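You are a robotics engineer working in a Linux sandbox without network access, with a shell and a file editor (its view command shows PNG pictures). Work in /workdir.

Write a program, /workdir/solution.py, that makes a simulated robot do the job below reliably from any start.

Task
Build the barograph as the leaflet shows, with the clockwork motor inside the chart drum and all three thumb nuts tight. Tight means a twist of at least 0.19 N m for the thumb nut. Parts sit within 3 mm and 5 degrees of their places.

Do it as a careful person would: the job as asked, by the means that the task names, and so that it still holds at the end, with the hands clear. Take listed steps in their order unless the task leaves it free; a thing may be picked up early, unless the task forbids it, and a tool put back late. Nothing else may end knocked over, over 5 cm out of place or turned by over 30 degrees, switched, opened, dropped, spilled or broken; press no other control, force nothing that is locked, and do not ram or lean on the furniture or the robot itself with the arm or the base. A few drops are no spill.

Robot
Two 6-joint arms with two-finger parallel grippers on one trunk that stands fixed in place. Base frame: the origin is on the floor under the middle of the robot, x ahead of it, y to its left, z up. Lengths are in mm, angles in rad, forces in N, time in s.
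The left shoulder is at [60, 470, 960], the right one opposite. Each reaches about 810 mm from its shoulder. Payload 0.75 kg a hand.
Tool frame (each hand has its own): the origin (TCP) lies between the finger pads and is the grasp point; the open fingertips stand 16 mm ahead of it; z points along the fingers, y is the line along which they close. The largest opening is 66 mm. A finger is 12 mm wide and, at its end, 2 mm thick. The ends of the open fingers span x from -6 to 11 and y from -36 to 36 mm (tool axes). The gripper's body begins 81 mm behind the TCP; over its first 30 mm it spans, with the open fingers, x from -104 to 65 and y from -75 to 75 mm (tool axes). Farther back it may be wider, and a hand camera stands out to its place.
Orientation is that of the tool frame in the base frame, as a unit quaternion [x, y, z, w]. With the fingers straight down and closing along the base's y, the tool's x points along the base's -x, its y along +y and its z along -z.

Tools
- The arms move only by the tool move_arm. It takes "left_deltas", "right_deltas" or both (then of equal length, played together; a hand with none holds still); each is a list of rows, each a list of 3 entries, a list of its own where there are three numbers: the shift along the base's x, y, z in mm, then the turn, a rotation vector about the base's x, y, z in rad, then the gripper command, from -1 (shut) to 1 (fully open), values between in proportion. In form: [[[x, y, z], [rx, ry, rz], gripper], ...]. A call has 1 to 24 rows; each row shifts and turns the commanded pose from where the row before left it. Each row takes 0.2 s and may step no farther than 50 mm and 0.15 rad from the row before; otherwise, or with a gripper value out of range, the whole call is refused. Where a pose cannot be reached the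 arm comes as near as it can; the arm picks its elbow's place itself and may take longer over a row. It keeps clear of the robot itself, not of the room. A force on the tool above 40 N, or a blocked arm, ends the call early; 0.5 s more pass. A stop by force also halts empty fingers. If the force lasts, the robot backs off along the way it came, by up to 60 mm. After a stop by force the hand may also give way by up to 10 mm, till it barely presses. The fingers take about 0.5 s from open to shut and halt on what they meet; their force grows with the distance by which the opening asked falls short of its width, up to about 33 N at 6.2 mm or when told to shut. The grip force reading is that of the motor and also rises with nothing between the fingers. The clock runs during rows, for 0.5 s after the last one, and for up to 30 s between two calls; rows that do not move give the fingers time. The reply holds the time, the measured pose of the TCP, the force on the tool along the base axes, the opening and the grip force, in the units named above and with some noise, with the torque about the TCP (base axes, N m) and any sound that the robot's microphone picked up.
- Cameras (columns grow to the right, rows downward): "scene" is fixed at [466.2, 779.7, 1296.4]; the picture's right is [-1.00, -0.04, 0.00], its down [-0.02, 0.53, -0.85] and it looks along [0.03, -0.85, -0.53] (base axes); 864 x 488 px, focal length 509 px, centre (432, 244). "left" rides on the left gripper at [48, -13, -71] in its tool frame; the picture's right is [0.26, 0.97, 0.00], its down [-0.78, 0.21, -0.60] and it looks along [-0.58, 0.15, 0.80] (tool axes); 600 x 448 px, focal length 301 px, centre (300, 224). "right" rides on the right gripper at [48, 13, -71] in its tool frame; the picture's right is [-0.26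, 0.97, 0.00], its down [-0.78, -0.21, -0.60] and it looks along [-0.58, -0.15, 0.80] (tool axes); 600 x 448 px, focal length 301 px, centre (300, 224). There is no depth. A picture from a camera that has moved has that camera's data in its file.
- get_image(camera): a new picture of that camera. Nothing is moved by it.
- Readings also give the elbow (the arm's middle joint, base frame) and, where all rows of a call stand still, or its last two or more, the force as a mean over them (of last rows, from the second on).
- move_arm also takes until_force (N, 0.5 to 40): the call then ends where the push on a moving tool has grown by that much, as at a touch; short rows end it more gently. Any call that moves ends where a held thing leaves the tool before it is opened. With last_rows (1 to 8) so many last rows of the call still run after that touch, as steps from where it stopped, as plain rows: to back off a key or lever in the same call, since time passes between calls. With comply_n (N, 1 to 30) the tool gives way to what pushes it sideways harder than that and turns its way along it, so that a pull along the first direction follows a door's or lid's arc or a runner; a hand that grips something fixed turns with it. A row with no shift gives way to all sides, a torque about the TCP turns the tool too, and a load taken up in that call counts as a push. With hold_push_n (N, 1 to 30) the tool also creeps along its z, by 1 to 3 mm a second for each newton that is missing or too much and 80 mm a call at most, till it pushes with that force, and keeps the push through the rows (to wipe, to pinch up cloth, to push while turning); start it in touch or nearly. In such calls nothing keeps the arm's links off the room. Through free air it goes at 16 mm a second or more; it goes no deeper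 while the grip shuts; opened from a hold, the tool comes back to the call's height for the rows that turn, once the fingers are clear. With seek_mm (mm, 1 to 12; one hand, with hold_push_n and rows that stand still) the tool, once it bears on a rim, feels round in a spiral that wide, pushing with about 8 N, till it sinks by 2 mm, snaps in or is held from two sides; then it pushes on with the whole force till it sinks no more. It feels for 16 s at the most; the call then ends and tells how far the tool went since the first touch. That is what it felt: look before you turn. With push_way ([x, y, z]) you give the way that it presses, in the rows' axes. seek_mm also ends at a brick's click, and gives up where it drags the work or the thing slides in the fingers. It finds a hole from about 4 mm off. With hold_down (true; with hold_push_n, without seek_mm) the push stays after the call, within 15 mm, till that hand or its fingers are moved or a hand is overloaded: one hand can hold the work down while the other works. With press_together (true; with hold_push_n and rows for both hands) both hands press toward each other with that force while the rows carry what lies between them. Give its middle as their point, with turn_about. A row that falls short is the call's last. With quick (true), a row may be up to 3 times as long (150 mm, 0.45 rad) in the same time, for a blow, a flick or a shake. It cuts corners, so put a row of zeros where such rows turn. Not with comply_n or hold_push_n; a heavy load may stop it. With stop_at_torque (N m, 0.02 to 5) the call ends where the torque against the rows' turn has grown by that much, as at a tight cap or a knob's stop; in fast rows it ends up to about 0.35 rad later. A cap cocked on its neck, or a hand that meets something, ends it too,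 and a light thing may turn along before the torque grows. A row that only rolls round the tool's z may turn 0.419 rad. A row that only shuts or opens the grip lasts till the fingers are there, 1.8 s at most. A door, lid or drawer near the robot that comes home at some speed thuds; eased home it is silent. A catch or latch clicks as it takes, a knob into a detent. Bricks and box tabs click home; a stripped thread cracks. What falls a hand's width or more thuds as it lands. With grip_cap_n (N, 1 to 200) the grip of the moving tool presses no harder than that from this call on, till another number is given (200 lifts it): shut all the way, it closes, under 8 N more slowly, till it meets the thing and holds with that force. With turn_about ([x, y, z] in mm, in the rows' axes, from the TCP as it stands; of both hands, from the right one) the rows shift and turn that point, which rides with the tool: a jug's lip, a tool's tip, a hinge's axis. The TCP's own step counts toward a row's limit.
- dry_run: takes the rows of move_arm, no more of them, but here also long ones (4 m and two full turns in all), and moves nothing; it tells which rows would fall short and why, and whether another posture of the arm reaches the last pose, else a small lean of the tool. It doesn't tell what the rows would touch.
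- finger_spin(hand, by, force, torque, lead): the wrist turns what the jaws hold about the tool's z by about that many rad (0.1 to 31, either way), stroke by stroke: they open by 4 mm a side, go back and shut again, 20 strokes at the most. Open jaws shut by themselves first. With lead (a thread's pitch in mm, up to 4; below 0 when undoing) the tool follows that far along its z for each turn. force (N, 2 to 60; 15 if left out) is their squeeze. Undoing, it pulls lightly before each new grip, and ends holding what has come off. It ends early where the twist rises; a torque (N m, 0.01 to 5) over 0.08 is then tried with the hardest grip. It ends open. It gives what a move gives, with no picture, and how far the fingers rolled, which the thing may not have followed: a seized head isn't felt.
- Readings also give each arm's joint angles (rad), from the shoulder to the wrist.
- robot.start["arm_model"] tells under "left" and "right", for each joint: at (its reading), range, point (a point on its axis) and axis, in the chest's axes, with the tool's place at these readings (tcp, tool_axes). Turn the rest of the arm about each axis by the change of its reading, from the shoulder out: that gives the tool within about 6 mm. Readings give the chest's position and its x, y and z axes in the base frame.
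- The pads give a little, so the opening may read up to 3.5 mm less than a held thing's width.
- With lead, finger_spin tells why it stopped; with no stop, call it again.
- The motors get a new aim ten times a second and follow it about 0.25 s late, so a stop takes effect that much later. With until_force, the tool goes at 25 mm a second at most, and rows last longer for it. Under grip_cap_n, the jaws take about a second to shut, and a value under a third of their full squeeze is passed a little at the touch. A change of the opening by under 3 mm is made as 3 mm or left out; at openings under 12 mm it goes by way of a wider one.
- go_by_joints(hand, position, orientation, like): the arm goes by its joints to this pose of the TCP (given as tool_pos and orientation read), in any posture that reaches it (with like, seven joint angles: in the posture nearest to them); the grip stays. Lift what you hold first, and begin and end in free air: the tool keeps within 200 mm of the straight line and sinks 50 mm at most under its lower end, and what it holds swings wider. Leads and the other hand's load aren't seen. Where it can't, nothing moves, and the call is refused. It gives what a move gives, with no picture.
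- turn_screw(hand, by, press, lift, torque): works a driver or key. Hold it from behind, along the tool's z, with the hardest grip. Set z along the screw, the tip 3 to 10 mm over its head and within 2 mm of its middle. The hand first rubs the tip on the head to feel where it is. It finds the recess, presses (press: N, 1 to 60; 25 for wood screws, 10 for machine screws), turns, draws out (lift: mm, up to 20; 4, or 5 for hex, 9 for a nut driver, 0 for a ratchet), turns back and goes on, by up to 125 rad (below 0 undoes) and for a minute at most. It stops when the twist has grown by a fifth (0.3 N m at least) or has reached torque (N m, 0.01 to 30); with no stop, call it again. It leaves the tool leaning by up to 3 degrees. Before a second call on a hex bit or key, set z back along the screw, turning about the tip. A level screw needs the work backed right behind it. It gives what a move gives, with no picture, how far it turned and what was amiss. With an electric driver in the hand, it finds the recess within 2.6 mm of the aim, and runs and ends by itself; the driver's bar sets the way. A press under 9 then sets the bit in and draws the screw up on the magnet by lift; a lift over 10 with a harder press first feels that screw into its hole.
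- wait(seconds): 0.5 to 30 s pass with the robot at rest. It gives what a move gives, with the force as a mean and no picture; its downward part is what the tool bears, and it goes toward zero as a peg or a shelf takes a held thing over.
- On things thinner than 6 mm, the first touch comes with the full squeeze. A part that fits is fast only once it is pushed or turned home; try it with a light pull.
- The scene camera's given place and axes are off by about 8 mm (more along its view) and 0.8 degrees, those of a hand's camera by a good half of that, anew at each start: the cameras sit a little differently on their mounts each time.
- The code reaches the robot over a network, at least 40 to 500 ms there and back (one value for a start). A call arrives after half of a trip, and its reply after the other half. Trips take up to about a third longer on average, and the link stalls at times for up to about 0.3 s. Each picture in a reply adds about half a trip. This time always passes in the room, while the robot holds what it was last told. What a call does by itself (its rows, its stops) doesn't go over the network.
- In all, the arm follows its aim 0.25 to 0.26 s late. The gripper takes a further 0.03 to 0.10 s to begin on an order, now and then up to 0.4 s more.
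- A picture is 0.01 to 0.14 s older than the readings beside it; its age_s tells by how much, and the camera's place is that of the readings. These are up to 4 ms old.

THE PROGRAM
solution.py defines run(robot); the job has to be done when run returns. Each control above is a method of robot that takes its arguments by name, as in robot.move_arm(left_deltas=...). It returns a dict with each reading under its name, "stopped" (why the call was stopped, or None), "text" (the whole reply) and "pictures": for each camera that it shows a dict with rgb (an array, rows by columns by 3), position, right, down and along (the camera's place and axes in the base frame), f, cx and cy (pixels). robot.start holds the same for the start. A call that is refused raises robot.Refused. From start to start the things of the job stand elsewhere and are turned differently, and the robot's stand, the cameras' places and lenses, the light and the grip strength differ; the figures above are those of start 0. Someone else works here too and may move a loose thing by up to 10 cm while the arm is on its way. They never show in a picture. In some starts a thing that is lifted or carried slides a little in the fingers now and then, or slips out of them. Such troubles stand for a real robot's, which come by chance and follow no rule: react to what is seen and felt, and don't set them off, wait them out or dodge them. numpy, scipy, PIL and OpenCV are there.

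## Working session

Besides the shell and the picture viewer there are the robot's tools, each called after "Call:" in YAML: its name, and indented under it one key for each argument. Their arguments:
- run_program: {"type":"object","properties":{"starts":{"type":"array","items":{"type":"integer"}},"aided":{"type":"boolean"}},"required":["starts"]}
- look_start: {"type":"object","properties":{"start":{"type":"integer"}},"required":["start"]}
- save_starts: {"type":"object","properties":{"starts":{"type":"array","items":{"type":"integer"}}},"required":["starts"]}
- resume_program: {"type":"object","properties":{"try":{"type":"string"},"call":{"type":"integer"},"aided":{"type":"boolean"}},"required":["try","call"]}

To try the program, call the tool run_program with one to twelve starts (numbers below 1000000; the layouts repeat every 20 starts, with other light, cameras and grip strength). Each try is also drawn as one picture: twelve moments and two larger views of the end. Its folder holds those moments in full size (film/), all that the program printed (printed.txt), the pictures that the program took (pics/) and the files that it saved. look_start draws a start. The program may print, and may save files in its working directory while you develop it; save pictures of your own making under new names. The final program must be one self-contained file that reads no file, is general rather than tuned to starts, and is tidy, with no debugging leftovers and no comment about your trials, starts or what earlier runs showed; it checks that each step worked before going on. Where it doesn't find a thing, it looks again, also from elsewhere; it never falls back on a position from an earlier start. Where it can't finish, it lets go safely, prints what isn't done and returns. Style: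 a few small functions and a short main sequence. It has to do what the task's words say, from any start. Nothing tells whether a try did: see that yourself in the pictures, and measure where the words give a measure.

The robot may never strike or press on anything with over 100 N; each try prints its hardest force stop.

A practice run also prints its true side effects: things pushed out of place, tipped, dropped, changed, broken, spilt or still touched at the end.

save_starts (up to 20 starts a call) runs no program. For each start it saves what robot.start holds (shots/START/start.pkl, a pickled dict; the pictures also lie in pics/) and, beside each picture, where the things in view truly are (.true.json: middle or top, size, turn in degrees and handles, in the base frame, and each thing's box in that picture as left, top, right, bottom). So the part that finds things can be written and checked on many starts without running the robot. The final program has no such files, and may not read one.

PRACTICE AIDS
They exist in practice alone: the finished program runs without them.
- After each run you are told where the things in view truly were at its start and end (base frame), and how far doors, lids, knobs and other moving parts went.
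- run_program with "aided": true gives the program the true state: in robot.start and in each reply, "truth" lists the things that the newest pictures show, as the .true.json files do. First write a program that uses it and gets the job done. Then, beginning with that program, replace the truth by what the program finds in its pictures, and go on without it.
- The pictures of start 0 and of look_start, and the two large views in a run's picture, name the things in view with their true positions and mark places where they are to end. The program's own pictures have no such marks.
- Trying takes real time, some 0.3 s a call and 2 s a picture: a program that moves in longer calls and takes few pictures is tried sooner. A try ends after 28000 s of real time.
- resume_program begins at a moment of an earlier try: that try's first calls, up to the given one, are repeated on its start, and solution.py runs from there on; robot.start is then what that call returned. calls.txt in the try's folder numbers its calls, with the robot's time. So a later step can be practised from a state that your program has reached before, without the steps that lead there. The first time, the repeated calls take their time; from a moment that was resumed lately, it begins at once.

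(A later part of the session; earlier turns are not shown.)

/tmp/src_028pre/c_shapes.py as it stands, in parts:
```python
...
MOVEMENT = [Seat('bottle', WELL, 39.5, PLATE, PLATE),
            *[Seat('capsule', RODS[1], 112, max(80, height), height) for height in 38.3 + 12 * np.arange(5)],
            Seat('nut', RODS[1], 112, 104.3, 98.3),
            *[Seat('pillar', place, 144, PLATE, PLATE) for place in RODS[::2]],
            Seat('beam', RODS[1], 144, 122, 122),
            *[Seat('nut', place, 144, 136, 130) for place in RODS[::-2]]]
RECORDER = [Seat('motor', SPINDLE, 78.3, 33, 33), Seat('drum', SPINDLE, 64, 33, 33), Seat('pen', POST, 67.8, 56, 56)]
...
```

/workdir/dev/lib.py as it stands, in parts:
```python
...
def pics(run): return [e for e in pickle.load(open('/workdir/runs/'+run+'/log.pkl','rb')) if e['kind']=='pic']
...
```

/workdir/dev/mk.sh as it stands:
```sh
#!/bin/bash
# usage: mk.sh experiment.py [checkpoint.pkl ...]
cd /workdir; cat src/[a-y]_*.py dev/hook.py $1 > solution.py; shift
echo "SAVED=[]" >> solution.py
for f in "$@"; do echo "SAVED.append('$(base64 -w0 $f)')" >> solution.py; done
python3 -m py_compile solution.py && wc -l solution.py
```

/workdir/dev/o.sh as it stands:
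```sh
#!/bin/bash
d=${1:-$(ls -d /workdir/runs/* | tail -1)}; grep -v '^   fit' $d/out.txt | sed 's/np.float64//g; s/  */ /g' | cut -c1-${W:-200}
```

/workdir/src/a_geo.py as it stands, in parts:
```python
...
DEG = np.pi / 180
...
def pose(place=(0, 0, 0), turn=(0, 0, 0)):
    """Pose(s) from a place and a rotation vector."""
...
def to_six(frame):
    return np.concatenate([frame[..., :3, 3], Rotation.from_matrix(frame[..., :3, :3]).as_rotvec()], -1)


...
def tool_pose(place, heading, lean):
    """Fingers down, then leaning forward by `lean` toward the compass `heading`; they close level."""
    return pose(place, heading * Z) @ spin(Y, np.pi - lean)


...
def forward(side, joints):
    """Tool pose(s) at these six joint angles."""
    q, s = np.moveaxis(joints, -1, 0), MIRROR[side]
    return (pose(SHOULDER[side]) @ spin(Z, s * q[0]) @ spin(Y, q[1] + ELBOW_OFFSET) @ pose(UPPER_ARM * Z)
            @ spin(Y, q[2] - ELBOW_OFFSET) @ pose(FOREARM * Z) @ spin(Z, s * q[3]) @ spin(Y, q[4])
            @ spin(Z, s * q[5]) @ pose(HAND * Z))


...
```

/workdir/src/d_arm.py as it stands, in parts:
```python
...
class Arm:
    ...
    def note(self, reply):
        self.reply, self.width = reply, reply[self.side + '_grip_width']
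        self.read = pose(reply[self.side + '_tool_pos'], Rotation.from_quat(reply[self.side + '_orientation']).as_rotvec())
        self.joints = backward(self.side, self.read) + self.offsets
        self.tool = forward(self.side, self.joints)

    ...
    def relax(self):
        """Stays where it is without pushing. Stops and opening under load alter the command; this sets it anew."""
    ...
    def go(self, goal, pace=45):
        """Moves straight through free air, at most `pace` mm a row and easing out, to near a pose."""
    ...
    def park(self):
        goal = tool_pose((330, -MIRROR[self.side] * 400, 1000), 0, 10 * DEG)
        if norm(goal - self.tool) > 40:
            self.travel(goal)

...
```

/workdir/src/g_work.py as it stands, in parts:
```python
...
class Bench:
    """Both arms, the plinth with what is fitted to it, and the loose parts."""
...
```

```bash
cd /workdir; W=200 dev/o.sh runs/028_start8 | sed -n '/CHECKPOINT 09/,/CHECKPOINT 10/p' | grep -v '^-- real\|CHECKP\|array(' | cut -c1-150 | awk 'NR<45 || /^ picked|^==|sits|!!/' ; echo; echo 11;  W=200 dev/o.sh runs/028_start11 | sed -n '/CHECKPOINT 09/,/no beam/p' | grep -v '^-- real\|CHECKP\|array(' | cut -c1-170; echo 2; W=200 dev/o.sh runs/028_start2 | sed -n '/CHECKPOINT survey727/,/CHECKPOINT 10/p' | grep '^ m\|sits' | cut -c1-170
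```

```text
== beam (20, -25) right cost 2.3 lean 0 h 100 90 call 718
 picked right call 729 t 1163 at [ 459.73 -371. 797.74] F [-2.6 -0.7 -7. ] M [ 0.06 -0.24 0.01] w 21.2 f 30.1 held [ 3.65 0. 14.29] from [ 460.25 -375
 m 201 [-6.82 6.05 36.07] tilt [0.13 0.05] yaw -0.5 held [ 3.69 -0.84 13.45] w 21.2 q [0.7, 0.7, 0.6, 0.44, 0.46, 0.48] [1.9]
 m 202 [-3.25 4.58 25.61] tilt [ 0.01 -0.11] yaw -0.4 held [ 3.76 -0.65 13.49] w 21.2 q [0.69, 0.69, 0.61, 0.48, 0.46, 0.45] [12.8]
 m 203 [-3.65 3.23 17.7 ] tilt [-0.05 0.06] yaw 0.4 held [ 3.4 -0.84 13.23] w 21.2 q [0.68, 0.68, 0.59, 0.47, 0.47, 0.44] [0.2]
 m 204 [-1.97 0.68 6.08] tilt [0.05 0.06] yaw 0.3 held [ 3.71 -0.83 13.15] w 21.2 q [0.58, 0.58, 0.52, 0.44, 0.44, 0.44] [0.3]
 m 205 [-0.23 -0.86 4.84] tilt [ 0.48 -0.28] yaw -0.1 held [ 3.46 -0.92 13.34] w 21.2 q [0.69, 0.69, 0.68, 0.48, 0.46, 0.48] [0.2]
 m 206 [-0.51 -1.01 0.19] tilt [0.84 0.92] yaw 0.0 held [ 3.41 -0.97 12.02] w 21.2 q [0.47, 0.48, 0.43, 0.46, 0.42, 0.44] [1.1]
 m 207 [-0.39 -1.2 0.38] tilt [0.85 1.07] yaw -0.1 held [ 3.51 -0.98 11.8 ] w 21.2 q [0.49, 0.49, 0.45, 0.45, 0.45, 0.43] [2.1]
 m 208 [ 1.64 1.75 -2.77] tilt [ 0.25 -0.6 ] yaw -0.2 held [ 3.4 -0.92 13.33] w 21.2 q [0.67, 0.67, 0.71, 0.46, 0.46, 0.49] [2.1]
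 m 209 [ 1.94 1.78 -3.46] tilt [ 0.09 -0.47] yaw -0.1 held [ 3.44 -0.66 13.24] w 21.2 q [0.72, 0.72, 0.74, 0.46, 0.47, 0.36] [2.1]
 m 210 [ 1.26 1.38 19.07] tilt [ 0.12 -0.23] yaw -0.1 held [ 3.66 -0.88 12.93] w 21.2 q [0.75, 0.75, 0.76, 0.49, 0.47, 0.44] [2.1]
 m 211 [-0.64 2.07 21.75] tilt [ 0.69 -0.32] yaw -0.2 held [ 3.82 -1.01 13.36] w 21.2 q [0.75, 0.75, 0.75, 0.46, 0.38, 0.43] [2.5]
 m 212 [-3.05 1.72 9.87] tilt [ 0.3 -0.13] yaw 0.1 held [ 3.47 -1.21 13.29] w 21.2 q [0.71, 0.7, 0.73, 0.49, 0.49, 0.46] [8.0]
 m 213 [-1.17 0.8 7.12] tilt [-0.67 0.08] yaw 0.4 held [ 3.53 -0.83 13.19] w 21.2 q [0.69, 0.69, 0.72, 0.45, 0.41, 0.47] [1.3]
 m 214 [-0.12 -1.63 -1.15] tilt [0.09 0.14] yaw -0.1 held [ 3.52 -0.86 13.23] w 21.2 q [0.67, 0.67, 0.69, 0.43, 0.44, 0.44] [2.8]
 m 215 [ 0.11 -1.07 -3.22] tilt [ 0.08 -0.09] yaw -0.2 held [ 3.43 -0.86 12.88] w 21.2 q [0.68, 0.68, 0.71, 0.46, 0.48, 0.45] [2.8]
 m 216 [ 0.1 -1.21 -3.4 ] tilt [-0.24 -0.34] yaw -0.0 held [ 3.3 -0.78 13.08] w 21.2 q [0.69, 0.69, 0.71, 0.42, 0.41, 0.43] [2.8]
 m 217 [-0.46 -3.2 17.7 ] tilt [0.39 0.07] yaw -0.0 held [ 3.45 -0.81 13.1 ] w 21.2 q [0.7, 0.7, 0.72, 0.47, 0.47, 0.48] [2.8]
 m 218 [-0.58 2.37 11.85] tilt [-0.47 -0.2 ] yaw 0.0 held [ 3.34 -0.96 13.05] w 21.2 q [0.7, 0.7, 0.71, 0.48, 0.48, 0.49] [8.1]
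 m 219 [0.67 3.93 7.7 ] tilt [-0.65 -0.13] yaw 0.0 held [ 3.41 -1.01 13.24] w 21.2 q [0.71, 0.71, 0.72, 0.48, 0.49, 0.49] [0.6]
 m 220 [-1.25 -0.38 -0.43] tilt [0.79 2.13] yaw -0.2 held [ 2.46 -0.83 10.87] w 21.2 q [0.36, 0.36, 0.42, 0.46, 0.46, 0.36] [6.3]
 m 221 [-0.28 0.24 1.5 ] tilt [ 0.05 -2.2 ] yaw -0.1 held [ 3.05 -0.99 12.99] w 21.2 q [0.66, 0.66, 0.68, 0.45, 0.46, 0.43] [3.2]
 m 222 [-0.99 1.98 -0.45] tilt [-0.11 0.78] yaw -0.2 held [ 3.32 -0.7 12.53] w 21.2 q [0.49, 0.49, 0.5, 0.49, 0.49, 0.46] [4.2]
 m 223 [-0.6 2.47 -2.77] tilt [-0.4 0.2] yaw -0.1 held [ 2.88 -0.78 12.41] w 21.2 q [0.58, 0.58, 0.6, 0.43, 0.42, 0.35] [4.2]
 m 224 [-0.55 0.97 25.45] tilt [-0.32 -0.11] yaw 0.1 held [ 3.12 -0.94 12.95] w 21.2 q [0.67, 0.67, 0.71, 0.5, 0.47, 0.45] [4.2]
 m 225 [-2.2 1.94 13.46] tilt [0. 0.22] yaw 0.2 held [ 3.31 -1.05 13.09] w 21.2 q [0.67, 0.67, 0.7, 0.49, 0.48, 0.49] [5.7]
 m 226 [-1.15 2.07 11.76] tilt [ 0.1 -0.27] yaw -0.1 held [ 3.1 -0.96 12.83] w 21.2 q [0.68, 0.68, 0.71, 0.5, 0.49, 0.53] [3.7]
 m 227 [-1.69 0.47 5.62] tilt [0.47 0.35] yaw -0.3 held [ 3.38 -0.79 12.86] w 21.2 q [0.67, 0.67, 0.67, 0.47, 0.47, 0.51] [1.0]
 m 228 [-0.85 0.02 3.35] tilt [0.39 0.17] yaw -0.4 held [ 3.24 -0.7 12.25] w 21.2 q [0.71, 0.71, 0.72, 0.47, 0.46, 0.48] [2.2]
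 m 229 [ 0.39 0.07 -1.39] tilt [0.33 0.17] yaw -0.6 held [ 3.07 -1.13 12.42] w 21.2 q [0.64, 0.63, 0.66, 0.46, 0.48, 0.45] [2.2]
 m 230 [ 0.54 -0.95 -2.18] tilt [0.31 0.29] yaw -0.6 held [ 3.21 -0.98 12.27] w 21.2 q [0.64, 0.64, 0.66, 0.44, 0.43, 0.44] [2.2]
 m 231 [ 1.42 -0.38 -2.98] tilt [-0.06 -0.24] yaw -0.8 held [ 3.43 -0.87 12.94] w 21.2 q [0.69, 0.69, 0.71, 0.48, 0.47, 0.5] [2.2]
 m 232 [ 0.19 -2.06 17.75] tilt [ 0.37 -0.03] yaw -0.8 held [ 3.26 -0.81 12.8 ] w 21.2 q [0.67, 0.67, 0.69, 0.48, 0.47, 0.49] [2.2]
 m 233 [-1.36 2.31 14.68] tilt [-0.88 -0.17] yaw 0.3 held [ 3.62 -1.03 12.89] w 21.2 q [0.68, 0.68, 0.7, 0.49, 0.5, 0.38] [6.5]
 m 234 [-0.14 -1.78 0.07] tilt [0.41 0.49] yaw 0.1 held [ 3.38 -1.01 12.79] w 21.2 q [0.48, 0.48, 0.5, 0.46, 0.43, 0.4] [2.8]
 m 235 [ 0.46 -2.11 -2.44] tilt [0.39 0.5 ] yaw 0.2 held [ 3.33 -0.77 12.56] w 21.2 q [0.44, 0.44, 0.47, 0.49, 0.48, 0.5] [2.8]
 m 236 [ 0.94 -1.38 -3.42] tilt [ 0.17 -0.09] yaw 0.3 held [ 3.43 -0.77 12.83] w 21.2 q [0.51, 0.51, 0.52, 0.45, 0.45, 0.45] [2.8]
 m 237 [-0.13 -4.16 18.61] tilt [ 0.71 -0.11] yaw 0.1 held [ 3.24 -0.89 13.14] w 21.2 q [0.7, 0.7, 0.72, 0.46, 0.43, 0.41] [2.8]
 m 238 [-2.67 2.65 16.79] tilt [-0.06 0.02] yaw 0.1 held [ 2.79 -1. 12.39] w 21.2 q [0.7, 0.7, 0.72, 0.45, 0.5, 0.39] [6.5]
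 m 239 [-2.11 4.38 11.11] tilt [0.01 0.33] yaw -0.3 held [ 3.31 -0.73 12.76] w 21.2 q [0.68, 0.68, 0.7, 0.48, 0.45, 0.51] [0.8]
 m 240 [-0.87 4.19 9.09] tilt [-0.3 0.91] yaw -0.2 held [ 3.22 -0.96 13.09] w 21.2 q [0.69, 0.68, 0.72, 0.49, 0.39, 0.49] [2.2]
 m 241 [ 0.23 1.8 -0.53] tilt [-0.18 0.59] yaw -0.2 held [ 3.09 -1.06 12.62] w 21.2 q [0.66, 0.66, 0.68, 0.46, 0.5, 0.41] [3.4]
 m 242 [ 0.17 2.01 -2.73] tilt [0.1 0.34] yaw 0.2 held [ 3.37 -0.78 12.19] w 21.2 q [0.48, 0.48, 0.5, 0.46, 0.47, 0.36] [3.4]
!! TROUBLE fit the beam does not go on pic 245 fit 1206 ['left call 818 t 706 at [329.27 398.78 998.97] F [ 7.6 -3.4 0.4] M [-0.1 -0.2 -0.04] w 65.9 f
 sits False [0.61, 0.61, 0.06] [-0.51 0.06 -0.7 0.09 -0.03 -0.65] ('', ([423.0, -52.0, 812.0], -90.0))
== beam (20, -25) right cost 2.3 lean 0 h 100 90 call 878
 picked right call 889 t 1438 at [ 459.19 -370.75 799.28] F [-0.4 -0.8 -6.7] M [ 0.03 -0.28 0.06] w 21.2 f 30.5 held [ 3.75 0. 15.4 ] from [ 461.2 -37
!! TROUBLE fit the beam is not seen in the hand pic 312 fit 1518 ['left call 988 t 1368 at [329.46 400.46 997.88] F [ 6.3 -2.8 -0.1] M [-0.12 -0.18 -0
 sits False [0.61, 0.61, 0.09] [-0.54 0.2 0.01 0.1 -0.04 -1.03] ('', ([423.0, -52.0, 812.0], -90.0))
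== beam (20, -25) right cost 2.2 lean 0 h 99 90 call 1049
 picked right call 1060 t 1716 at [ 460.71 -369.89 799.1 ] F [-2.4 -0.2 -6.5] M [ 0.1 -0.25 0. ] w 21.2 f 30.5 held [ 2.93 0. 14.68] from [ 462.97 -37
!! TROUBLE fit the beam is not seen in the hand pic 348 fit 1644 ['left call 1097 t 1647 at [330.29 400.49 998.4 ] F [ 7.3 -2.8 -0.5] M [-0.12 -0.21 -
 sits False [0.6, 0.61, 0.06] [-0.54 0.1 -0.56 0.11 -0.03 -0.95] ('', ([423.0, -52.0, 812.0], -90.0))
== beam (20, -25) right cost 2.3 lean 0 h 99 90 call 1158
 picked right call 1169 t 1916 at [ 461.99 -371.24 798.69] F [-0.5 -0.1 -5.6] M [ 0.05 -0.27 0. ] w 21.2 f 30.1 held [ 3.17 0. 12.86] from [ 462.85 -3
 sits True [0.51, 0.51, 0.63] [-0.14 -0.79 -0.53 0.19 0.14 0.08] ('[ -1. -1. 126.] yaw -90.0 tilt 0;', ([424.0, -52.0, 812.0], -90.0))

11
== beam (20, -25) right cost 2.2 lean 0 h 87 86 call 801
 picked right call 812 t 1678 at [ 463.78 -429.21 803.51] F [-1.6 -0.6 -8.1] M [ 0.02 -0.26 0.04] w 21.1 f 33.1 held [ 4.16 0. 12.45] from [ 464.75 -433.51 756.62]
 m 240 [-7.48 8.23 35.12] tilt [0.02 0.5 ] yaw 0.6 held [ 4.36 -0.2 11.55] w 21.1 q [0.67, 0.67, 0.67, 0.5, 0.47, 0.38] [0.4]
 m 241 [-4.72 6.15 25.48] tilt [ 0.02 -0.14] yaw -0.4 held [ 4.46 0.01 11.77] w 21.1 q [0.71, 0.71, 0.72, 0.45, 0.44, 0.43] [3.7]
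 m 242 [-3.1 4.3 18.26] tilt [-0.18 -0.5 ] yaw -0.1 held [ 4.29 -0.19 12.38] w 21.1 q [0.72, 0.72, 0.72, 0.48, 0.41, 0.4] [0.2]
 m 243 [-1.63 0.68 8.36] tilt [0.21 0.07] yaw -0.2 held [ 4.37 0.17 12.26] w 21.1 q [0.65, 0.48, 0.58, 0.37, 0.38, 0.36] [0.4]
 m 244 [ 0.14 -1.73 4.67] tilt [-0.08 -0.3 ] yaw 0.3 held [ 4.31 -0.21 12.53] w 21.1 q [0.69, 0.52, 0.56, 0.39, 0.44, 0.4] [0.2]
 m 245 [-0.68 -1.04 3.22] tilt [ 0.46 -0.21] yaw 0.2 held [ 4.34 0.05 12.1 ] w 21.1 q [0.72, 0.72, 0.48, 0.52, 0.5, 0.53] [1.5]
 m 246 [-0.67 -1.51 0.02] tilt [ 0.7 -0.04] yaw 0.2 held [ 4.35 -0.11 12.31] w 21.1 q [0.69, 0.69, 0.39, 0.56, 0.52, 0.52] [1.2]
 m 247 [ 1.99 -0.29 -0.45] tilt [ 0.71 -0.81] yaw 0.2 held [ 4.42 -0.27 12.34] w 21.1 q [0.73, 0.74, 0.47, 0.46, 0.46, 0.45] [2.0]
 m 248 [ 2.69 0.7 -1.31] tilt [ 0.44 -0.47] yaw 0.2 held [ 4.63 -0.24 12.67] w 21.1 q [0.7, 0.7, 0.58, 0.4, 0.39, 0.4] [2.0]
 m 249 [ 1.05 3.57 24.23] tilt [0.34 0.08] yaw 0.1 held [ 4.9 0.08 11.31] w 21.1 q [0.75, 0.75, 0.77, 0.38, 0.41, 0.39] [2.0]
 m 250 [-1.47 2.55 18.43] tilt [ 0.19 -0.1 ] yaw -0.3 held [ 4.74 -0.04 12.18] w 21.1 q [0.75, 0.75, 0.76, 0.45, 0.46, 0.39] [5.4]
 m 251 [-1.56 1.95 12.36] tilt [-0.65 -0.47] yaw -0.3 held [ 4.79 0.09 12.59] w 21.1 q [0.78, 0.78, 0.77, 0.46, 0.46, 0.32] [0.8]
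 m 252 [-1. -0.24 5.14] tilt [-1.45 -0.07] yaw 0.1 held [ 4.28 0.47 12.83] w 21.1 q [0.76, 0.76, 0.76, 0.43, 0.42, 0.43] [2.2]
 m 253 [-0.82 -4.49 1.17] tilt [0.24 0.74] yaw 0.3 held [ 4.83 0.07 12.22] w 21.1 q [0.71, 0.71, 0.45, 0.51, 0.55, 0.56] [3.2]
 m 254 [ 0.41 -2.23 1.49] tilt [ 0.48 -0.21] yaw 0.0 held [ 4.62 -0.16 12.24] w 21.1 q [0.75, 0.75, 0.51, 0.49, 0.45, 0.47] [0.8]
 m 255 [-0.92 -0.91 1.7 ] tilt [ 1.01 -0.54] yaw 0.1 held [ 4.79 -0.09 11.98] w 21.1 q [0.74, 0.74, 0.39, 0.52, 0.52, 0.52] [1.4]
 m 256 [ 0.53 -0.21 -0.8 ] tilt [ 0.45 -0.32] yaw 0.1 held [ 4.81 -0.13 12.64] w 21.1 q [0.74, 0.74, 0.48, 0.47, 0.47, 0.48] [1.4]
 m 257 [ 0.64 -1.57 22.2 ] tilt [0.92 0.52] yaw -0.2 held [ 4.97 -0.16 11.9 ] w 21.1 q [0.76, 0.76, 0.78, 0.44, 0.44, 0.34] [1.4]
 m 258 [-1.12 4.03 17.45] tilt [-0.16 -0.4 ] yaw 0.2 held [ 4.63 -0.22 12.35] w 21.1 q [0.73, 0.73, 0.73, 0.43, 0.43, 0.43] [6.1]
 m 259 [-0.83 4.38 13.88] tilt [-0.37 -0.62] yaw 0.3 held [ 4.83 -0.24 12.33] w 21.1 q [0.74, 0.74, 0.74, 0.45, 0.45, 0.38] [0.8]
 m 260 [-1.82 0.81 2.93] tilt [-0.88 0.44] yaw -0.1 held [ 4.68 -0.5 11.6 ] w 21.1 q [0.69, 0.69, 0.72, 0.42, 0.44, 0.42] [1.5]
 m 261 [-0.99 -0. 1.22] tilt [-0.26 -0.5 ] yaw -0.1 held [ 4.81 -0.48 12.57] w 21.1 q [0.69, 0.69, 0.56, 0.44, 0.44, 0.44] [2.6]
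 m 262 [1.73 0.58 2. ] tilt [ 0.63 -0.25] yaw -0.0 held [ 4.9 -0.31 12.69] w 21.1 q [0.61, 0.61, 0.57, 0.4, 0.4, 0.4] [0.3]
 m 263 [-0.54 1.84 2.56] tilt [ 0.55 -0.24] yaw -0.1 held [ 4.72 -0.36 12.22] w 21.1 q [0.72, 0.72, 0.49, 0.5, 0.5, 0.41] [2.0]
 m 264 [-0.38 2.5 -1.71] tilt [ 0.68 -0.15] yaw -0.1 held [ 4.81 -0.06 12.5 ] w 21.1 q [0.73, 0.73, 0.4, 0.52, 0.51, 0.5] [2.0]
 m 265 [-1.35 1.8 21.89] tilt [1.1 0.15] yaw -0.1 held [ 4.69 0.06 12.13] w 21.1 q [0.73, 0.73, 0.76, 0.45, 0.45, 0.35] [2.0]
 m 266 [-1.25 2.9 19.5 ] tilt [-0.12 -0.4 ] yaw -0.2 held [ 4.86 -0.38 12.51] w 21.1 q [0.73, 0.73, 0.73, 0.42, 0.43, 0.42] [4.2]
 m 267 [-1.2 2.67 10. ] tilt [-0.76 -0.37] yaw 0.2 held [ 4.57 -0.37 12.52] w 21.1 q [0.74, 0.74, 0.75, 0.42, 0.43, 0.36] [1.2]
 m 268 [-2.32 0.8 5.08] tilt [-0.74 0.48] yaw 0.3 held [ 4.87 -0.09 11.29] w 21.1 q [0.61, 0.61, 0.61, 0.44, 0.44, 0.41] [1.9]
 m 269 [-0.11 -0.54 2.15] tilt [-0.36 -0.02] yaw -0.3 held [ 5.02 -0.46 11.96] w 21.1 q [0.67, 0.67, 0.68, 0.41, 0.42, 0.42] [2.8]
 m 270 [ 0.47 0.14 -1.13] tilt [-0.27 0.3 ] yaw -0.3 held [ 4.99 -0.21 11.5 ] w 21.1 q [0.69, 0.69, 0.73, 0.43, 0.43, 0.41] [2.8]
 m 271 [ 1.1 1.95 -6. ] tilt [-0.7 -4.85] yaw -1.1 held [ 4.08 -0.49 12.48] w 21.1 q [0.46, 0.69, 0.43, 0.47, 0.44, 0.39] [2.8]
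 m 272 [ 0.77 2.57 -10.74] tilt [ -1.26 -10.2 ] yaw -1.1 held [ 4.7 -0.25 9.63] w 21.1 q [0.18, 0.18, 0.64, 0.46, 0.48, 0.42] [2.8]
 m 273 [ 1.4 3.44 -12. ] tilt [ -1.6 -10.96] yaw -1.1 held [ 5.44 -0.81 0.4 ] w 17.8 q [0.17, 0.17, 0.6, 0.39, 0.37, 0.4] [2.8]
 sits False [0.36, 0.48, 0.18] [ 0.08 0.17 0.66 -0.15 0.02 0.31] ('[ 2.9 -1.5 138. ] yaw -95.0 tilt 10;', ([416.0, -101.0, 812.0], -94.0))
!! TROUBLE fit the beam is not seen in its place pic 277 fit 1385 ['left call 894 t 1042 at [330.44 400.83 999.25] F [ 0.7 -1.2 -5.5] M [-0.13 -0.16 0.01] w 64.4 f 0.1', 
Trouble: the beam is not seen in its place
 sits False [0.48, 0.48, 0.17] [ 0.13 0.19 0.7 -0.13 0.03 0.34] ('[ 2.9 -1.5 138. ] yaw -95.0 tilt 10;', ([416.0, -101.0, 812.0], -94.0))
survey room 151.0 call 945
!! TROUBLE fit no beam is found within reach pic 293 fit 1400 ['left call 945 t 1906 at [330.97 400.04 999. ] F [ 8.5 -2.5 0.4] M [-0.06 -0.24 -0.03] w 64.4 f 0.0', 'righ
2
 m 178 [-7.3 8.07 34.99] tilt [0.25 0.2 ] yaw -0.4 held [ 2.84 0.05 13.01] w 21.1 q [0.79, 0.79, 0.52, 0.61, 0.61, 0.46] [0.3]
 m 179 [-6.23 7.44 28.23] tilt [-1.14 0.48] yaw 0.0 held [ 2.87 -0.02 12.75] w 21.1 q [0.74, 0.74, 0.48, 0.58, 0.59, 0.64] [3.6]
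 m 180 [-0.94 1.65 17.08] tilt [-0.62 0.26] yaw 0.1 held [ 2.91 -0.2 12.84] w 21.1 q [0.72, 0.72, 0.47, 0.55, 0.56, 0.54] [2.1]
 m 181 [ 0.73 -2.62 9.45] tilt [-0.23 0.18] yaw 0.2 held [ 2.81 -0.24 12.6 ] w 21.1 q [0.7, 0.7, 0.45, 0.52, 0.57, 0.37] [1.7]
 m 182 [-2.58 2.3 3.16] tilt [ 0.02 -0.17] yaw -0.2 held [ 3.01 -0.23 13.24] w 21.1 q [0.76, 0.76, 0.76, 0.48, 0.47, 0.46] [13.0]
 m 183 [0.53 1.51 2.85] tilt [-0.24 -0.31] yaw -0.3 held [ 2.99 -0.12 12.92] w 21.1 q [0.67, 0.67, 0.41, 0.51, 0.52, 0.52] [13.8]
 m 184 [-0.4 -3.32 0.54] tilt [0.77 0.68] yaw 0.1 held [ 3.15 0.08 12.8 ] w 21.1 q [0.74, 0.74, 0.74, 0.52, 0.52, 0.53] [4.3]
 m 185 [1.08 1.44 3.76] tilt [-0.5 -0.29] yaw 0.3 held [ 2.64 0.01 12.62] w 21.1 q [0.7, 0.7, 0.47, 0.51, 0.52, 0.52] [13.5]
 m 186 [-0.07 1.71 -1.22] tilt [-0.76 -0.13] yaw 0.1 held [ 2.81 0.05 12.91] w 21.1 q [0.7, 0.72, 0.71, 0.56, 0.55, 0.5] [13.5]
 m 187 [ 0.27 0.41 -11.79] tilt [-0.33 0.21] yaw -0.0 held [ 3.28 0.09 13.08] w 21.1 q [0.63, 0.63, 0.64, 0.49, 0.49, 0.47] [13.5]
 m 188 [ 0.76 1.09 -18.45] tilt [-0.38 3.89] yaw 0.1 held [ 2.4 0.18 13.12] w 21.1 q [0.39, 0.52, 0.62, 0.49, 0.49, 0.49] [13.5]
 m 189 [ 0.98 1.77 -18.63] tilt [-0.57 4.11] yaw 0.0 held [ 2.53 0.14 12.57] w 21.1 q [0.59, 0.6, 0.6, 0.5, 0.46, 0.5] [13.5]
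 sits False [0.44, 0.44, 0.39] [ 1.16 0.06 2.68 -0.35 0.02 1.62] ('[ 1.4 0.4 130. ] yaw -90.0 tilt 4;', ([424.0, -50.0, 812.0], -91.0))
 sits True [0.3, 0.47, 0.41] [ 1.59 -0.27 1.91 -0.44 0.03 1.58] ('[ 1.4 0.4 130. ] yaw -90.0 tilt 4;', ([424.0, -50.0, 812.0], -91.0))
```

```bash
cd /workdir; cat > dev/t14.py <<'EOF'
from lib import *
seats=MOVEMENT+RECORDER
for run,a,b in (('028_start8',201,243),('028_start11',240,271)):
    L=pics(run); J={e['call']:e for e in pickle.load(open('runs/%s/joints.pkl'%run,'rb'))}
    for i in range(a,b):
        e=L[i]
        if 'part' not in e: continue
        s=seats[e['done']]; P=(e['plinth']@pose((*s.place,s.entry)))[:3,3]; j=J[e['call']-1]
        T=forward(j['side'],j['joints']); W=forward(j['side'],j['want'])
        print(i,'seat',P.round(1),'part',(e['part_pose'][:3,3]).round(1),'err',(T-W)[:3,3].round(1),'lag',((j['joints']-j['aim'])*1000).round(1),''.join('+' if r else '-' for r in j['rising']),j['who'][1],'F',np.round(j['F']))
EOF
python3 dev/t14.py | sed 's/  */ /g'
```

```text
201 seat [437.9 -78.8 884. ] part [431.1 -72.8 920.1] err [-0.5 -1.1 -2.3] lag [ -2.1 1.6 26. -3.4 -10.2 -0.9] ++-+++ go F [-13. -13. -5.]
202 seat [437.9 -79.1 884.1] part [434.6 -74.6 909.8] err [ 0.7 -0.9 -2.6] lag [-0.1 10. -2.6 -2. 6.5 8.1] -+++-- shift F [3. 5. 4.]
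203 seat [438.7 -79.5 884.5] part [435.1 -76.3 902.2] err [ 0.5 -1. -1.7] lag [-0.1 8.2 -2.1 -1.4 7.2 -1.4] -+++-- creep F [3. 5. 4.]
204 seat [438.5 -79.7 884.5] part [436.5 -79.1 890.6] err [-0.2 -1.5 -5.7] lag [ 1.4 8.7 10.4 -4.8 -3.5 -2.4] -+++-- creep F [6. 6. 4.]
205 seat [437.8 -79.2 884.7] part [437.6 -80. 889.5] err [-1.1 -2. -2.5] lag [ 0.2 1.1 13.6 -0.2 -0. -3. ] -+++-- creep F [-2. -2. 2.]
206 seat [438.2 -79.5 884.7] part [437.7 -80.5 884.9] err [-1.3 -3.2 -5.6] lag [-0.6 10.4 7. -1.5 9.7 -2.9] -+++-- creep F [-10. -10. 0.]
207 seat [438. -79.3 884.6] part [437.7 -80.5 885. ] err [-1.8 -4.1 -5.8] lag [-0.5 10.9 6.8 -3. 14.6 -2.8] -+++-- creep F [-9. -7. 0.]
208 seat [438.1 -79.1 884.5] part [439.7 -77.4 881.8] err [ 0.3 -1.2 -3.6] lag [-0.7 10.7 -0.5 0.2 6. -4.1] -+++-- shift F [4. 5. 3.]
209 seat [438.2 -79. 884.8] part [440.2 -77.2 881.3] err [ 0.9 -1.1 1.1] lag [-0.5 2.5 -1.2 -2.2 7. -3.8] -+++-- shift F [ 8. 8. 14.]
210 seat [438.6 -79.5 884.5] part [439.9 -78.1 903.6] err [ 0.5 -1.7 -3. ] lag [-1.5 53.4 15. -0.1 -1.6 -3.4] ---++- shift F [-2. -2. -7.]
211 seat [438.7 -80. 884.3] part [438.1 -77.9 906.1] err [ 2.2 -1.6 -0. ] lag [-1.7 50.4 10.8 -5.6 -2.8 -2.1] ---++- creep F [ 3. 3. -6.]
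212 seat [439. -80.1 885.1] part [435.9 -78.4 895. ] err [ 0.8 -0.7 0.7] lag [-4.4 50.5 -6.2 3. 10.5 -2.5] +-+--- shift F [15. 14. 1.]
213 seat [438.5 -79.6 884.5] part [437.3 -78.8 891.6] err [0.1 1. 1.5] lag [-1.4 47.7 -4. 3.3 4.9 1.6] +-+--- creep F [14. 14. 1.]
214 seat [438.3 -79.9 884.9] part [438.2 -81.6 883.8] err [-0.2 -0. -1.2] lag [ 2. 3.1 5.5 -1.2 -1.7 -0.6] -+++-- shift F [3. 5. 3.]
215 seat [438.4 -80.2 885. ] part [438.5 -81.3 881.8] err [ 0.2 0.2 -1.1] lag [ 1.8 3.1 5.3 -1.3 -3.6 1.7] -+++-- shift F [ 6. 7. 10.]
216 seat [438.5 -79.8 884.8] part [438.6 -81. 881.5] err [0.3 0.3 3.5] lag [ 1.9 -5. 4.6 -1.6 -0.7 1.6] -+++-- shift F [ 9. 8. 16.]
217 seat [437.9 -79.7 884.7] part [437.5 -82.8 902.4] err [-0.8 -1.3 -1.5] lag [ 1.1 44.6 26. -1.3 -9.3 0.9] ---++- shift F [-2. -2. -7.]
218 seat [438.9 -79.3 884.3] part [438.3 -76.9 896.1] err [ 0.8 -1.1 -0.2] lag [-4.5 -0.6 23. 1.8 -3.9 -4.4] ++---+ shift F [-3. -5. 1.]
219 seat [438.5 -79.8 885. ] part [439.2 -75.9 892.7] err [1.6 0.6 2.9] lag [ -3.3 -7.7 25.5 1.8 -14.2 -6.8] ++---+ creep F [4. 3. 4.]
220 seat [438.1 -79.3 884.2] part [436.9 -79.7 883.7] err [ 0.3 -1. -2.8] lag [ 0.6 1.6 13.7 -3. -9.1 -1.3] -+++-- shift F [8. 8. 9.]
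221 seat [438.3 -79.4 884.8] part [438. -79.2 886.3] err [ 0.1 -1.3 -0.6] lag [-0.4 46.4 5.2 -0.4 2.3 -1. ] --++-- shift F [14. 14. -0.]
222 seat [438.1 -79.6 884.8] part [437.1 -77.6 884.3] err [-0.7 -0.2 -3.4] lag [ 1.1 6.8 20.3 -4.3 -9.1 4.4] ++--++ shift F [-10. -10. -2.]
223 seat [438.2 -79.4 884.8] part [437.6 -76.9 882. ] err [-0.4 0. -2.8] lag [ 0.9 2.8 11.6 -4.6 -8.4 3.9] +++--+ shift F [-1. -1. 8.]
224 seat [438.4 -79.4 884.1] part [437.9 -78.4 909.5] err [-0.2 -1.2 -0.7] lag [ -2.4 43.6 25.8 -0.6 -10.8 -2.3] +---++ shift F [-2. -3. -6.]
225 seat [438.5 -79.6 884.4] part [436.3 -77.7 897.8] err [ 0.3 -1.9 -3.9] lag [-3.8 2. 16.5 -4.8 -8.1 -9.3] ++++-+ shift F [4. 4. 4.]
226 seat [438.6 -79.6 884.4] part [437.5 -77.5 896.2] err [ 0.8 -1.4 -2.3] lag [-0.9 3.6 8.4 -1.7 -3. -8.9] -+++-+ shift F [4. 4. 4.]
227 seat [438.2 -79.8 884. ] part [436.6 -79.3 889.6] err [-0.3 -1.5 -2.6] lag [-0.4 3.8 9.1 0.8 -0.1 -6.2] -+++-+ creep F [4. 4. 3.]
228 seat [438.3 -79.2 884.6] part [437.5 -79.2 888. ] err [-0.9 -1. -1.2] lag [ 1.8 6.5 -0.8 -1.3 10.9 -3.9] -+++-+ creep F [-0. 1. 3.]
229 seat [438.3 -79.6 885. ] part [438.7 -79.6 883.6] err [-0.9 -1.5 -4. ] lag [ 1.1 5.7 10.1 -1.5 0.2 -2. ] -+++-+ creep F [4. 4. 3.]
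230 seat [438.3 -79.3 884.8] part [438.8 -80.2 882.6] err [-0.6 -2. -3.1] lag [ 0. 6.4 5.8 -1.4 5.9 -1.8] -+++-+ shift F [2. 2. 4.]
231 seat [438.3 -79.2 884.5] part [439.8 -79.5 881.5] err [ 0.3 -1.2 2.4] lag [-0.8 -0.8 0.6 0.1 8.1 -1.7] -+++-+ shift F [ 7. 9. 15.]
232 seat [438. -79.5 884.9] part [438.2 -81.5 902.7] err [-1.2 -3.3 -2.6] lag [ -1.5 39.6 39.3 0.2 -14.1 -1.3] ---+++ shift F [-2. -1. -7.]
233 seat [438.8 -79.8 884.5] part [437.5 -77.5 899.2] err [-0.5 -0.7 1.8] lag [-1.5 38.4 12.7 0.2 -4. 3. ] +-+--- shift F [14. 14. 1.]
234 seat [438.5 -79.9 884.8] part [438.3 -81.7 884.9] err [-0.3 -1.5 -3.5] lag [ 1.6 1.4 16.4 -5.2 -8.1 -2.1] -+++-- shift F [-1. -0. 1.]
235 seat [438.3 -79.4 884.8] part [438.8 -81.6 882.4] err [ 0.4 -1.4 -2.6] lag [ 0.8 3.6 9.4 -5.1 -3.2 -3.1] -+++-- shift F [4. 4. 5.]
236 seat [438.6 -79.8 885. ] part [439.6 -81.2 881.6] err [ 1.1 -1. 2.4] lag [-0.3 -1.4 1.8 -3.3 3.4 -6. ] -+++-- shift F [ 8. 9. 15.]
237 seat [438. -79.6 885. ] part [437.9 -83.8 903.6] err [-0.5 -3.7 -1.3] lag [ -2.4 39.4 35.3 -1.1 -10.3 -2.7] ---++- shift F [-1. -2. -6.]
238 seat [438.4 -77. 884.3] part [435.7 -74.3 901.1] err [-0.1 -3.3 -2.9] lag [ -6.8 -1.2 33.2 4.4 -11.4 -12.7] ++--++ shift F [-13. -14. -4.]
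239 seat [438.6 -77.6 884.5] part [436.5 -73.2 895.6] err [-0.3 -2.2 -1.4] lag [-4.8 0.3 25.6 3.1 -6.9 -5.6] ++--++ creep F [-13. -14. -4.]
240 seat [438.5 -77.8 884.1] part [437.7 -73.6 893.2] err [-0.8 -0.8 1.7] lag [-2.8 -4.6 24.1 4.3 -7.1 -2.8] ++--++ creep F [2. 0. 2.]
241 seat [438.3 -79.3 884.6] part [438.5 -77.5 884.1] err [-0.9 -2.4 -0.9] lag [ 2.5 38.1 23.2 -8.3 -7.8 7.7] --++-- shift F [15. 15. 1.]
242 seat [438. -79.4 884.9] part [438.1 -77.4 882.2] err [-1.1 -2.1 -0.2] lag [ 0.9 -8.8 24.2 -2.3 -9.2 -3.6] -+++-- shift F [ 4. 4. 11.]
240 seat [ 436.9 -129.4 884.3] part [ 430. -120.9 919.5] err [-0.5 -1.2 -2.8] lag [ -3.4 3. 24.5 2.7 -11.1 -9. ] ++--++ go F [-11. -12. -3.]
241 seat [ 437.1 -130.2 884.6] part [ 432.8 -123.8 910.1] err [-0.6 -0.1 -2.9] lag [ 2.3 6.5 4.6 -1.2 -0.1 2. ] -+++-- shift F [4. 3. 2.]
242 seat [ 437.3 -130.7 885.1] part [ 434.5 -126.3 903.4] err [-0.9 0.9 -0.5] lag [ 4.3 3.3 2.2 -1.4 1.6 6.5] -+++-- creep F [2. 2. 4.]
243 seat [ 437.5 -131.1 885.1] part [ 435.9 -130.3 893.5] err [-0.6 -0.1 -2.2] lag [ 2.6 5.5 4.3 -1.9 0.5 6.9] -+++-- creep F [-1. 0. 2.]
244 seat [ 437.3 -128.3 883.9] part [ 437.4 -130.1 888.6] err [-0.6 0.2 -4. ] lag [ 3. 9.1 3.9 -2. -1.5 5.7] -+++-- creep F [4. 4. 3.]
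245 seat [ 437.1 -128.2 883.7] part [ 436.4 -129.2 886.9] err [-1.3 -0.6 -3.3] lag [ 3.1 5.9 7.1 -2.8 -0. 2.9] -+++-- creep F [-3. -2. 1.]
246 seat [ 437. -128.1 883.7] part [ 436.2 -129.6 883.7] err [-2.3 -1.9 -5. ] lag [ 2.7 9.1 7.6 -3. 6.4 1.6] -+++-- creep F [-10. -9. -2.]
247 seat [ 436.1 -127.2 884. ] part [ 438.1 -127.6 883.6] err [-1.4 -1.2 -5.1] lag [ 2.7 9.7 6.7 -3.9 1.9 1. ] -+++-- creep F [-0. -0. 3.]
248 seat [ 436.4 -127.6 884.1] part [ 439.1 -127.1 882.8] err [-0.3 -0.5 -2.5] lag [ 2.3 7.4 1.8 -3.7 3.2 2.2] -+++-- shift F [5. 5. 5.]
249 seat [ 437.6 -130. 885.3] part [ 439. -126.5 909.5] err [-0.1 0.3 -3.1] lag [ 2.9 53.5 10.7 -3. -1.9 0.8] ---++- shift F [-1. -1. -7.]
250 seat [ 437.3 -130.7 885.2] part [ 436.1 -128.1 903.6] err [ 0.7 0.2 -1. ] lag [ -2.7 54.2 -12.7 2.2 15.5 -2.6] +-+--+ shift F [12. 11. 0.]
251 seat [ 437. -131.4 885.3] part [ 435.6 -129.4 897.6] err [0.4 0.8 1.9] lag [-2.2 43.2 -3.5 4.3 4.6 2.3] +-+--+ creep F [ 5. 4. -2.]
252 seat [ 437.4 -131.7 885.3] part [ 436.4 -131.8 890.5] err [0.9 0.3 1.4] lag [-1.4 43.2 -2.1 -1.6 2.8 -1.4] +-+--+ creep F [10. 10. 0.]
253 seat [ 437.3 -128.8 883.7] part [ 436.2 -133.2 884.8] err [-0.5 0.4 -1.8] lag [ 4.6 10.3 8.5 -5.5 1.5 3.2] -+-++- shift F [-11. -10. -2.]
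254 seat [ 437.3 -128.2 883.9] part [ 437.6 -130.4 885.4] err [-0.3 -0.4 -2.3] lag [ 2.9 10.1 10.4 -4.7 1.3 2.8] -+-++- creep F [-5. -4. 1.]
255 seat [ 437.1 -127.9 883.9] part [ 436.2 -128.8 885.6] err [-1.3 0.2 -2.9] lag [ 3.1 9.7 13.2 0.1 -0.9 1. ] -+-++- creep F [-9. -9. -2.]
256 seat [ 437.4 -128.3 883.4] part [ 437.9 -128.5 882.6] err [0.4 0.4 0.1] lag [ 1.1 4.4 -1.6 0.3 3.1 -0.5] -+++-- shift F [ 5. 5. 11.]
257 seat [ 437. -128.1 884.6] part [ 437.6 -129.7 906.8] err [ 0.1 -0.5 -2.6] lag [ 2.5 52.4 10.2 -5.4 0.8 -2.2] ---+++ shift F [-2. -1. -6.]
258 seat [ 436.6 -127.8 884.2] part [ 435.7 -123.7 901.7] err [ 1. -0.4 -2.1] lag [-2.3 53.1 -7.2 -1.9 9.3 -3.7] +-+--+ shift F [12. 11. 0.]
259 seat [ 436.6 -128.1 884.3] part [ 436. -123.7 898.2] err [1.6 1.4 1.7] lag [ -2.4 52.5 -19.2 2.6 17.1 -7.7] +-+--+ creep F [11. 10. -0.]
260 seat [ 437.1 -128.8 884.6] part [ 435.3 -127.9 887.5] err [ 0.6 -0.1 -1.7] lag [-3. 48. -0. 1.9 0.9 -5.1] +-+--+ creep F [12. 11. -1.]
261 seat [ 437.1 -128.5 883.8] part [ 436.1 -128.5 885. ] err [-0.5 -0.6 -2.3] lag [ 2.8 5.1 19. -4.8 -7.8 3. ] -+-++- shift F [-10. -9. -2.]
262 seat [ 436.1 -127.5 884.1] part [ 437.9 -127. 886.1] err [ 0.4 -0. -1.8] lag [ 1.8 9. 10.7 -2.9 -2.7 3. ] -+-++- creep F [-11. -10. -2.]
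263 seat [ 437.3 -128. 883.9] part [ 436.9 -126.2 886.4] err [ 0.9 0.2 -2. ] lag [ 1.7 9.6 10.2 -3.7 -4.7 3.5] -+-++- creep F [-9. -8. -1.]
264 seat [ 437.1 -128.4 883.7] part [ 436.8 -125.8 882. ] err [ 1.1 0.5 -0.1] lag [ 2. 9.4 -9.9 -3.9 9.6 4.5] -+++-- shift F [1. 2. 3.]
265 seat [ 436.7 -128.1 884.5] part [ 435.5 -126.2 906.4] err [-0.1 0.1 -2.1] lag [ 2.7 51.2 10.7 -3.2 -1.2 -2.2] ---+++ shift F [-2. -0. -6.]
266 seat [ 437. -128.3 884.2] part [ 435.9 -125.3 903.7] err [1.2 0.1 0.5] lag [ -3.8 51.8 -13.7 3. 15.8 -1.5] +-+--+ shift F [12. 11. -0.]
267 seat [ 437. -128.6 884.6] part [ 435.9 -125.8 894.6] err [1.5 0.9 0.6] lag [ -2.5 52.5 -15.8 1.5 14.9 -2.1] +-+--+ creep F [11. 10. 0.]
268 seat [ 436.8 -128.5 884.7] part [ 434.6 -127.5 889.7] err [ 0.1 1.4 -1.3] lag [-3.1 51.8 -7.9 10.1 7.5 -7.5] +-+--+ creep F [12. 11. -1.]
269 seat [ 437.3 -129.1 884.7] part [ 437.2 -129.6 886.8] err [ 0. 0.5 -0.5] lag [ 3.3 6.7 10.3 -3.6 6.2 5.3] -+-+-- shift F [-10. -10. -0.]
270 seat [ 437.3 -129.1 885. ] part [ 437.8 -129. 883.9] err [0.9 1.1 1.8] lag [ 2.3 6.6 -11.5 -1.5 12. 4.2] -+++-- shift F [2. 2. 5.]
```

```bash
cd /workdir; cat > dev/t15.py <<'EOF'
from lib import *
def jac(side,q):
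    T=forward(side,q); N=forward(side,q+1e-6*np.eye(6))
    return np.c_[(N[:,:3,3]-T[:3,3])/1e-3, to_six(N@inv(T))[:,3:]/1e-6].T   # m, rad
run=sys.argv[1]; a,b=int(sys.argv[2]),int(sys.argv[3])
J=[e for e in pickle.load(open('runs/%s/joints.pkl'%run,'rb')) if a<=e['call']<=b]
prev=None
for e in J:
    tau=jac(e['side'],e['joints']).T@np.r_[e['F'],e['M']]
    d=(e['aim']-prev['aim'])*1000 if prev else 0*tau
    print(e['call'],e['who'][1][:5],'n',e['rows'],'daim',d.round().astype(int),'lag',((e['joints']-e['aim'])*1000).round().astype(int),'tau',tau.round(2)); prev=e
EOF
python3 dev/t15.py 028_start8 730 790 | sed 's/  */ /g'
```

```text
730 go n 7 daim [0 0 0 0 0 0] lag [ 1 40 17 -5 -6 5] tau [ 0.01 2.73 2.22 -0.08 0.06 0. ]
731 go n 15 daim [ 581 504 -861 3 381 752] lag [ -2 2 26 -3 -10 -1] tau [ 0.45 2.82 4.98 0.19 3.39 -0.01]
733 shift n 6 daim [ -9 1 46 -1 -43 -19] lag [ 0 10 -3 -2 6 8] tau [ 0.9 -2.16 -2.17 0.32 -0.85 -0. ]
735 creep n 5 daim [ -3 0 29 0 -26 -10] lag [ 0 8 -2 -1 7 -1] tau [ 0.4 -2.03 -2.12 0.11 -0.87 0.01]
737 creep n 5 daim [ -7 4 19 4 -23 0] lag [ 1 9 10 -5 -3 -2] tau [-0.07 -2.2 -2.76 -0.08 -1.37 0. ]
739 creep n 3 daim [ -4 5 5 1 -11 0] lag [ 0 1 14 0 0 -3] tau [ 0.06 -0.61 0.39 -0.09 0.82 -0.02]
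741 creep n 3 daim [ 0 3 4 2 -10 -1] lag [-1 10 7 -1 10 -3] tau [ 0.44 1.07 3.5 0.07 2.96 -0.05]
743 creep n 2 daim [ 0 0 0 2 -5 0] lag [ 0 11 7 -3 15 -3] tau [ 0.75 0.97 2.95 0.2 2.5 -0.04]
745 shift n 4 daim [ 0 2 9 0 -11 0] lag [-1 11 0 0 6 -4] tau [ 0.41 -2.03 -2.26 0.17 -1. 0.02]
747 shift n 5 daim [ 0 3 11 0 -15 0] lag [ 0 3 -1 -2 7 -4] tau [-0.13 -7.76 -6.41 -0.17 -1.88 -0.01]
749 shift n 8 daim [ 0 -58 -76 0 84 1] lag [-2 53 15 0 -2 -3] tau [ 0.03 3.89 2.58 -0.07 0.3 -0. ]
751 creep n 3 daim [ 0 0 0 14 12 -3] lag [-2 50 11 -6 -3 -2] tau [ 0.05 2.62 0.53 -0.06 -1.03 0.01]
753 shift n 6 daim [ 8 -8 68 -17 -59 1] lag [-4 51 -6 3 10 -2] tau [-0.55 -1.26 -4.69 -0.14 -3.75 -0.01]
755 creep n 4 daim [ 0 0 15 -15 -18 0] lag [-1 48 -4 3 5 2] tau [-0.21 -1.22 -4.55 -0.02 -3.62 -0. ]
757 shift n 4 daim [-12 52 2 13 -3 -2] lag [ 2 3 5 -1 -2 -1] tau [ 0.57 -1.94 -2.12 0.15 -0.86 -0.01]
759 shift n 3 daim [ 0 2 5 0 -7 0] lag [ 2 3 5 -1 -4 2] tau [-0.02 -5.59 -4.81 -0.14 -1.49 0. ]
761 shift n 5 daim [ 0 3 10 0 -13 0] lag [ 2 -5 5 -2 -1 2] tau [-0.33 -8.9 -7.2 -0.26 -1.99 0.01]
763 shift n 8 daim [ 0 -60 -74 0 83 0] lag [ 1 45 26 -1 -9 1] tau [0.24 3.67 2.42 0.16 0.23 0.02]
765 shift n 5 daim [ 14 58 0 -8 -28 13] lag [-4 -1 23 2 -4 -4] tau [-0.72 -0.1 1.27 -0.21 1.44 -0.05]
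767 creep n 4 daim [ 0 11 0 -2 -1 1] lag [ -3 -8 26 2 -14 -7] tau [-0.58 -2.07 -2.11 -0.08 -0.83 0.04]
769 shift n 4 daim [ -9 1 32 11 -9 -10] lag [ 1 2 14 -3 -9 -1] tau [-0.21 -5.18 -5.1 -0.13 -2.05 -0.01]
771 shift n 4 daim [ -6 -73 45 17 -52 -12] lag [ 0 46 5 0 2 -1] tau [ 0. -0.88 -4.57 -0.04 -3.75 -0.04]
773 shift n 4 daim [ 15 74 -71 -32 61 18] lag [ 1 7 20 -4 -9 4] tau [0.03 1.89 3.82 0.09 2.63 0.05]
775 shift n 4 daim [ 0 2 21 0 -17 0] lag [ 1 3 12 -5 -8 4] tau [ 0.16 -4.68 -2.37 -0.1 0.04 0.01]
777 shift n 8 daim [ 0 -56 -80 0 85 -1] lag [ -2 44 26 -1 -11 -2] tau [-0.21 3.3 2.37 -0.12 0.42 0.02]
779 shift n 5 daim [ 4 52 30 7 -25 5] lag [-4 2 17 -5 -8 -9] tau [-0.12 -2.04 -2.25 -0.09 -1.01 -0.01]
781 shift n 3 daim [ -7 -1 13 3 -15 0] lag [-1 4 8 -2 -3 -9] tau [-0.04 -2.17 -2.07 -0.07 -0.73 -0.03]
783 creep n 4 daim [ -2 1 19 0 -18 0] lag [ 0 4 9 1 0 -6] tau [ 0.08 -1.66 -1.98 0.12 -0.91 -0. ]
785 creep n 3 daim [ -3 0 12 0 -18 0] lag [ 2 7 -1 -1 11 -4] tau [ 0.5 -1.41 -0.79 0.26 0.1 -0.04]
787 creep n 2 daim [-1 0 5 0 -8 0] lag [ 1 6 10 -1 0 -2] tau [-0.08 -1.91 -2.16 -0.07 -0.94 -0.03]
789 shift n 3 daim [ 0 1 5 0 -6 0] lag [ 0 6 6 -1 6 -2] tau [ 0.09 -1.77 -1.38 0.01 -0.22 -0. ]
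```

```bash
cd /workdir; cat > dev/x11.py <<'EOF'
def main(robot):
    b = Bench(robot); a = b.arms[1]
    for x in b.arms: x.relax(); x.park()
    out = {}
    def raw(d, n=1, **k):
        r = robot.move_arm(right_deltas=[[list(map(float, d)), [0, 0, 0], 1]] * n, **k); a.note(r)
        return np.r_[r['right_tool_pos'], r['right_joint angles'], r['right_wrist_force'], r['t']]
    T = tool_pose((438, -80, 1000), 90 * DEG, 0)
    for name, pre, step, n, rows in (('z1', (0, 0, -5), (0, 0, -.5), 30, 1), ('z2', (0, 0, -5), (0, 0, -.5), 30, 1), ('z3', (0, 0, -5), (0, 0, -.5), 12, 5), ('t1', (3, -3, 0), (.3, -.3, 0), 25, 1), ('r1', (-3, -3, 0), (-.3, -.3, 0), 25, 1)):
        a.relax(); a.go(T); a.relax(); robot.go_by_joints(hand='right', position=[438., -80., 1010.], orientation=Rotation.from_matrix(T[:3, :3]).as_quat().tolist(), like=list(a.reply['right_joint angles']))
        rec = [raw(pre, 8)] + [raw(step, rows) for i in range(n)] + [raw((0, 0, 0)) for i in range(3)]
        print(name)
        for i, r in enumerate(rec): print(i, r[:3], r[:3] - np.array([438, -80, 1010]) - 8 * np.array(pre) - min(i, n) * rows * np.array(step), (r[3:10] * 1000).astype(int), r[10:13], r[13])
EOF
dev/mk.sh dev/x11.py
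```

```text
1233 solution.py
```

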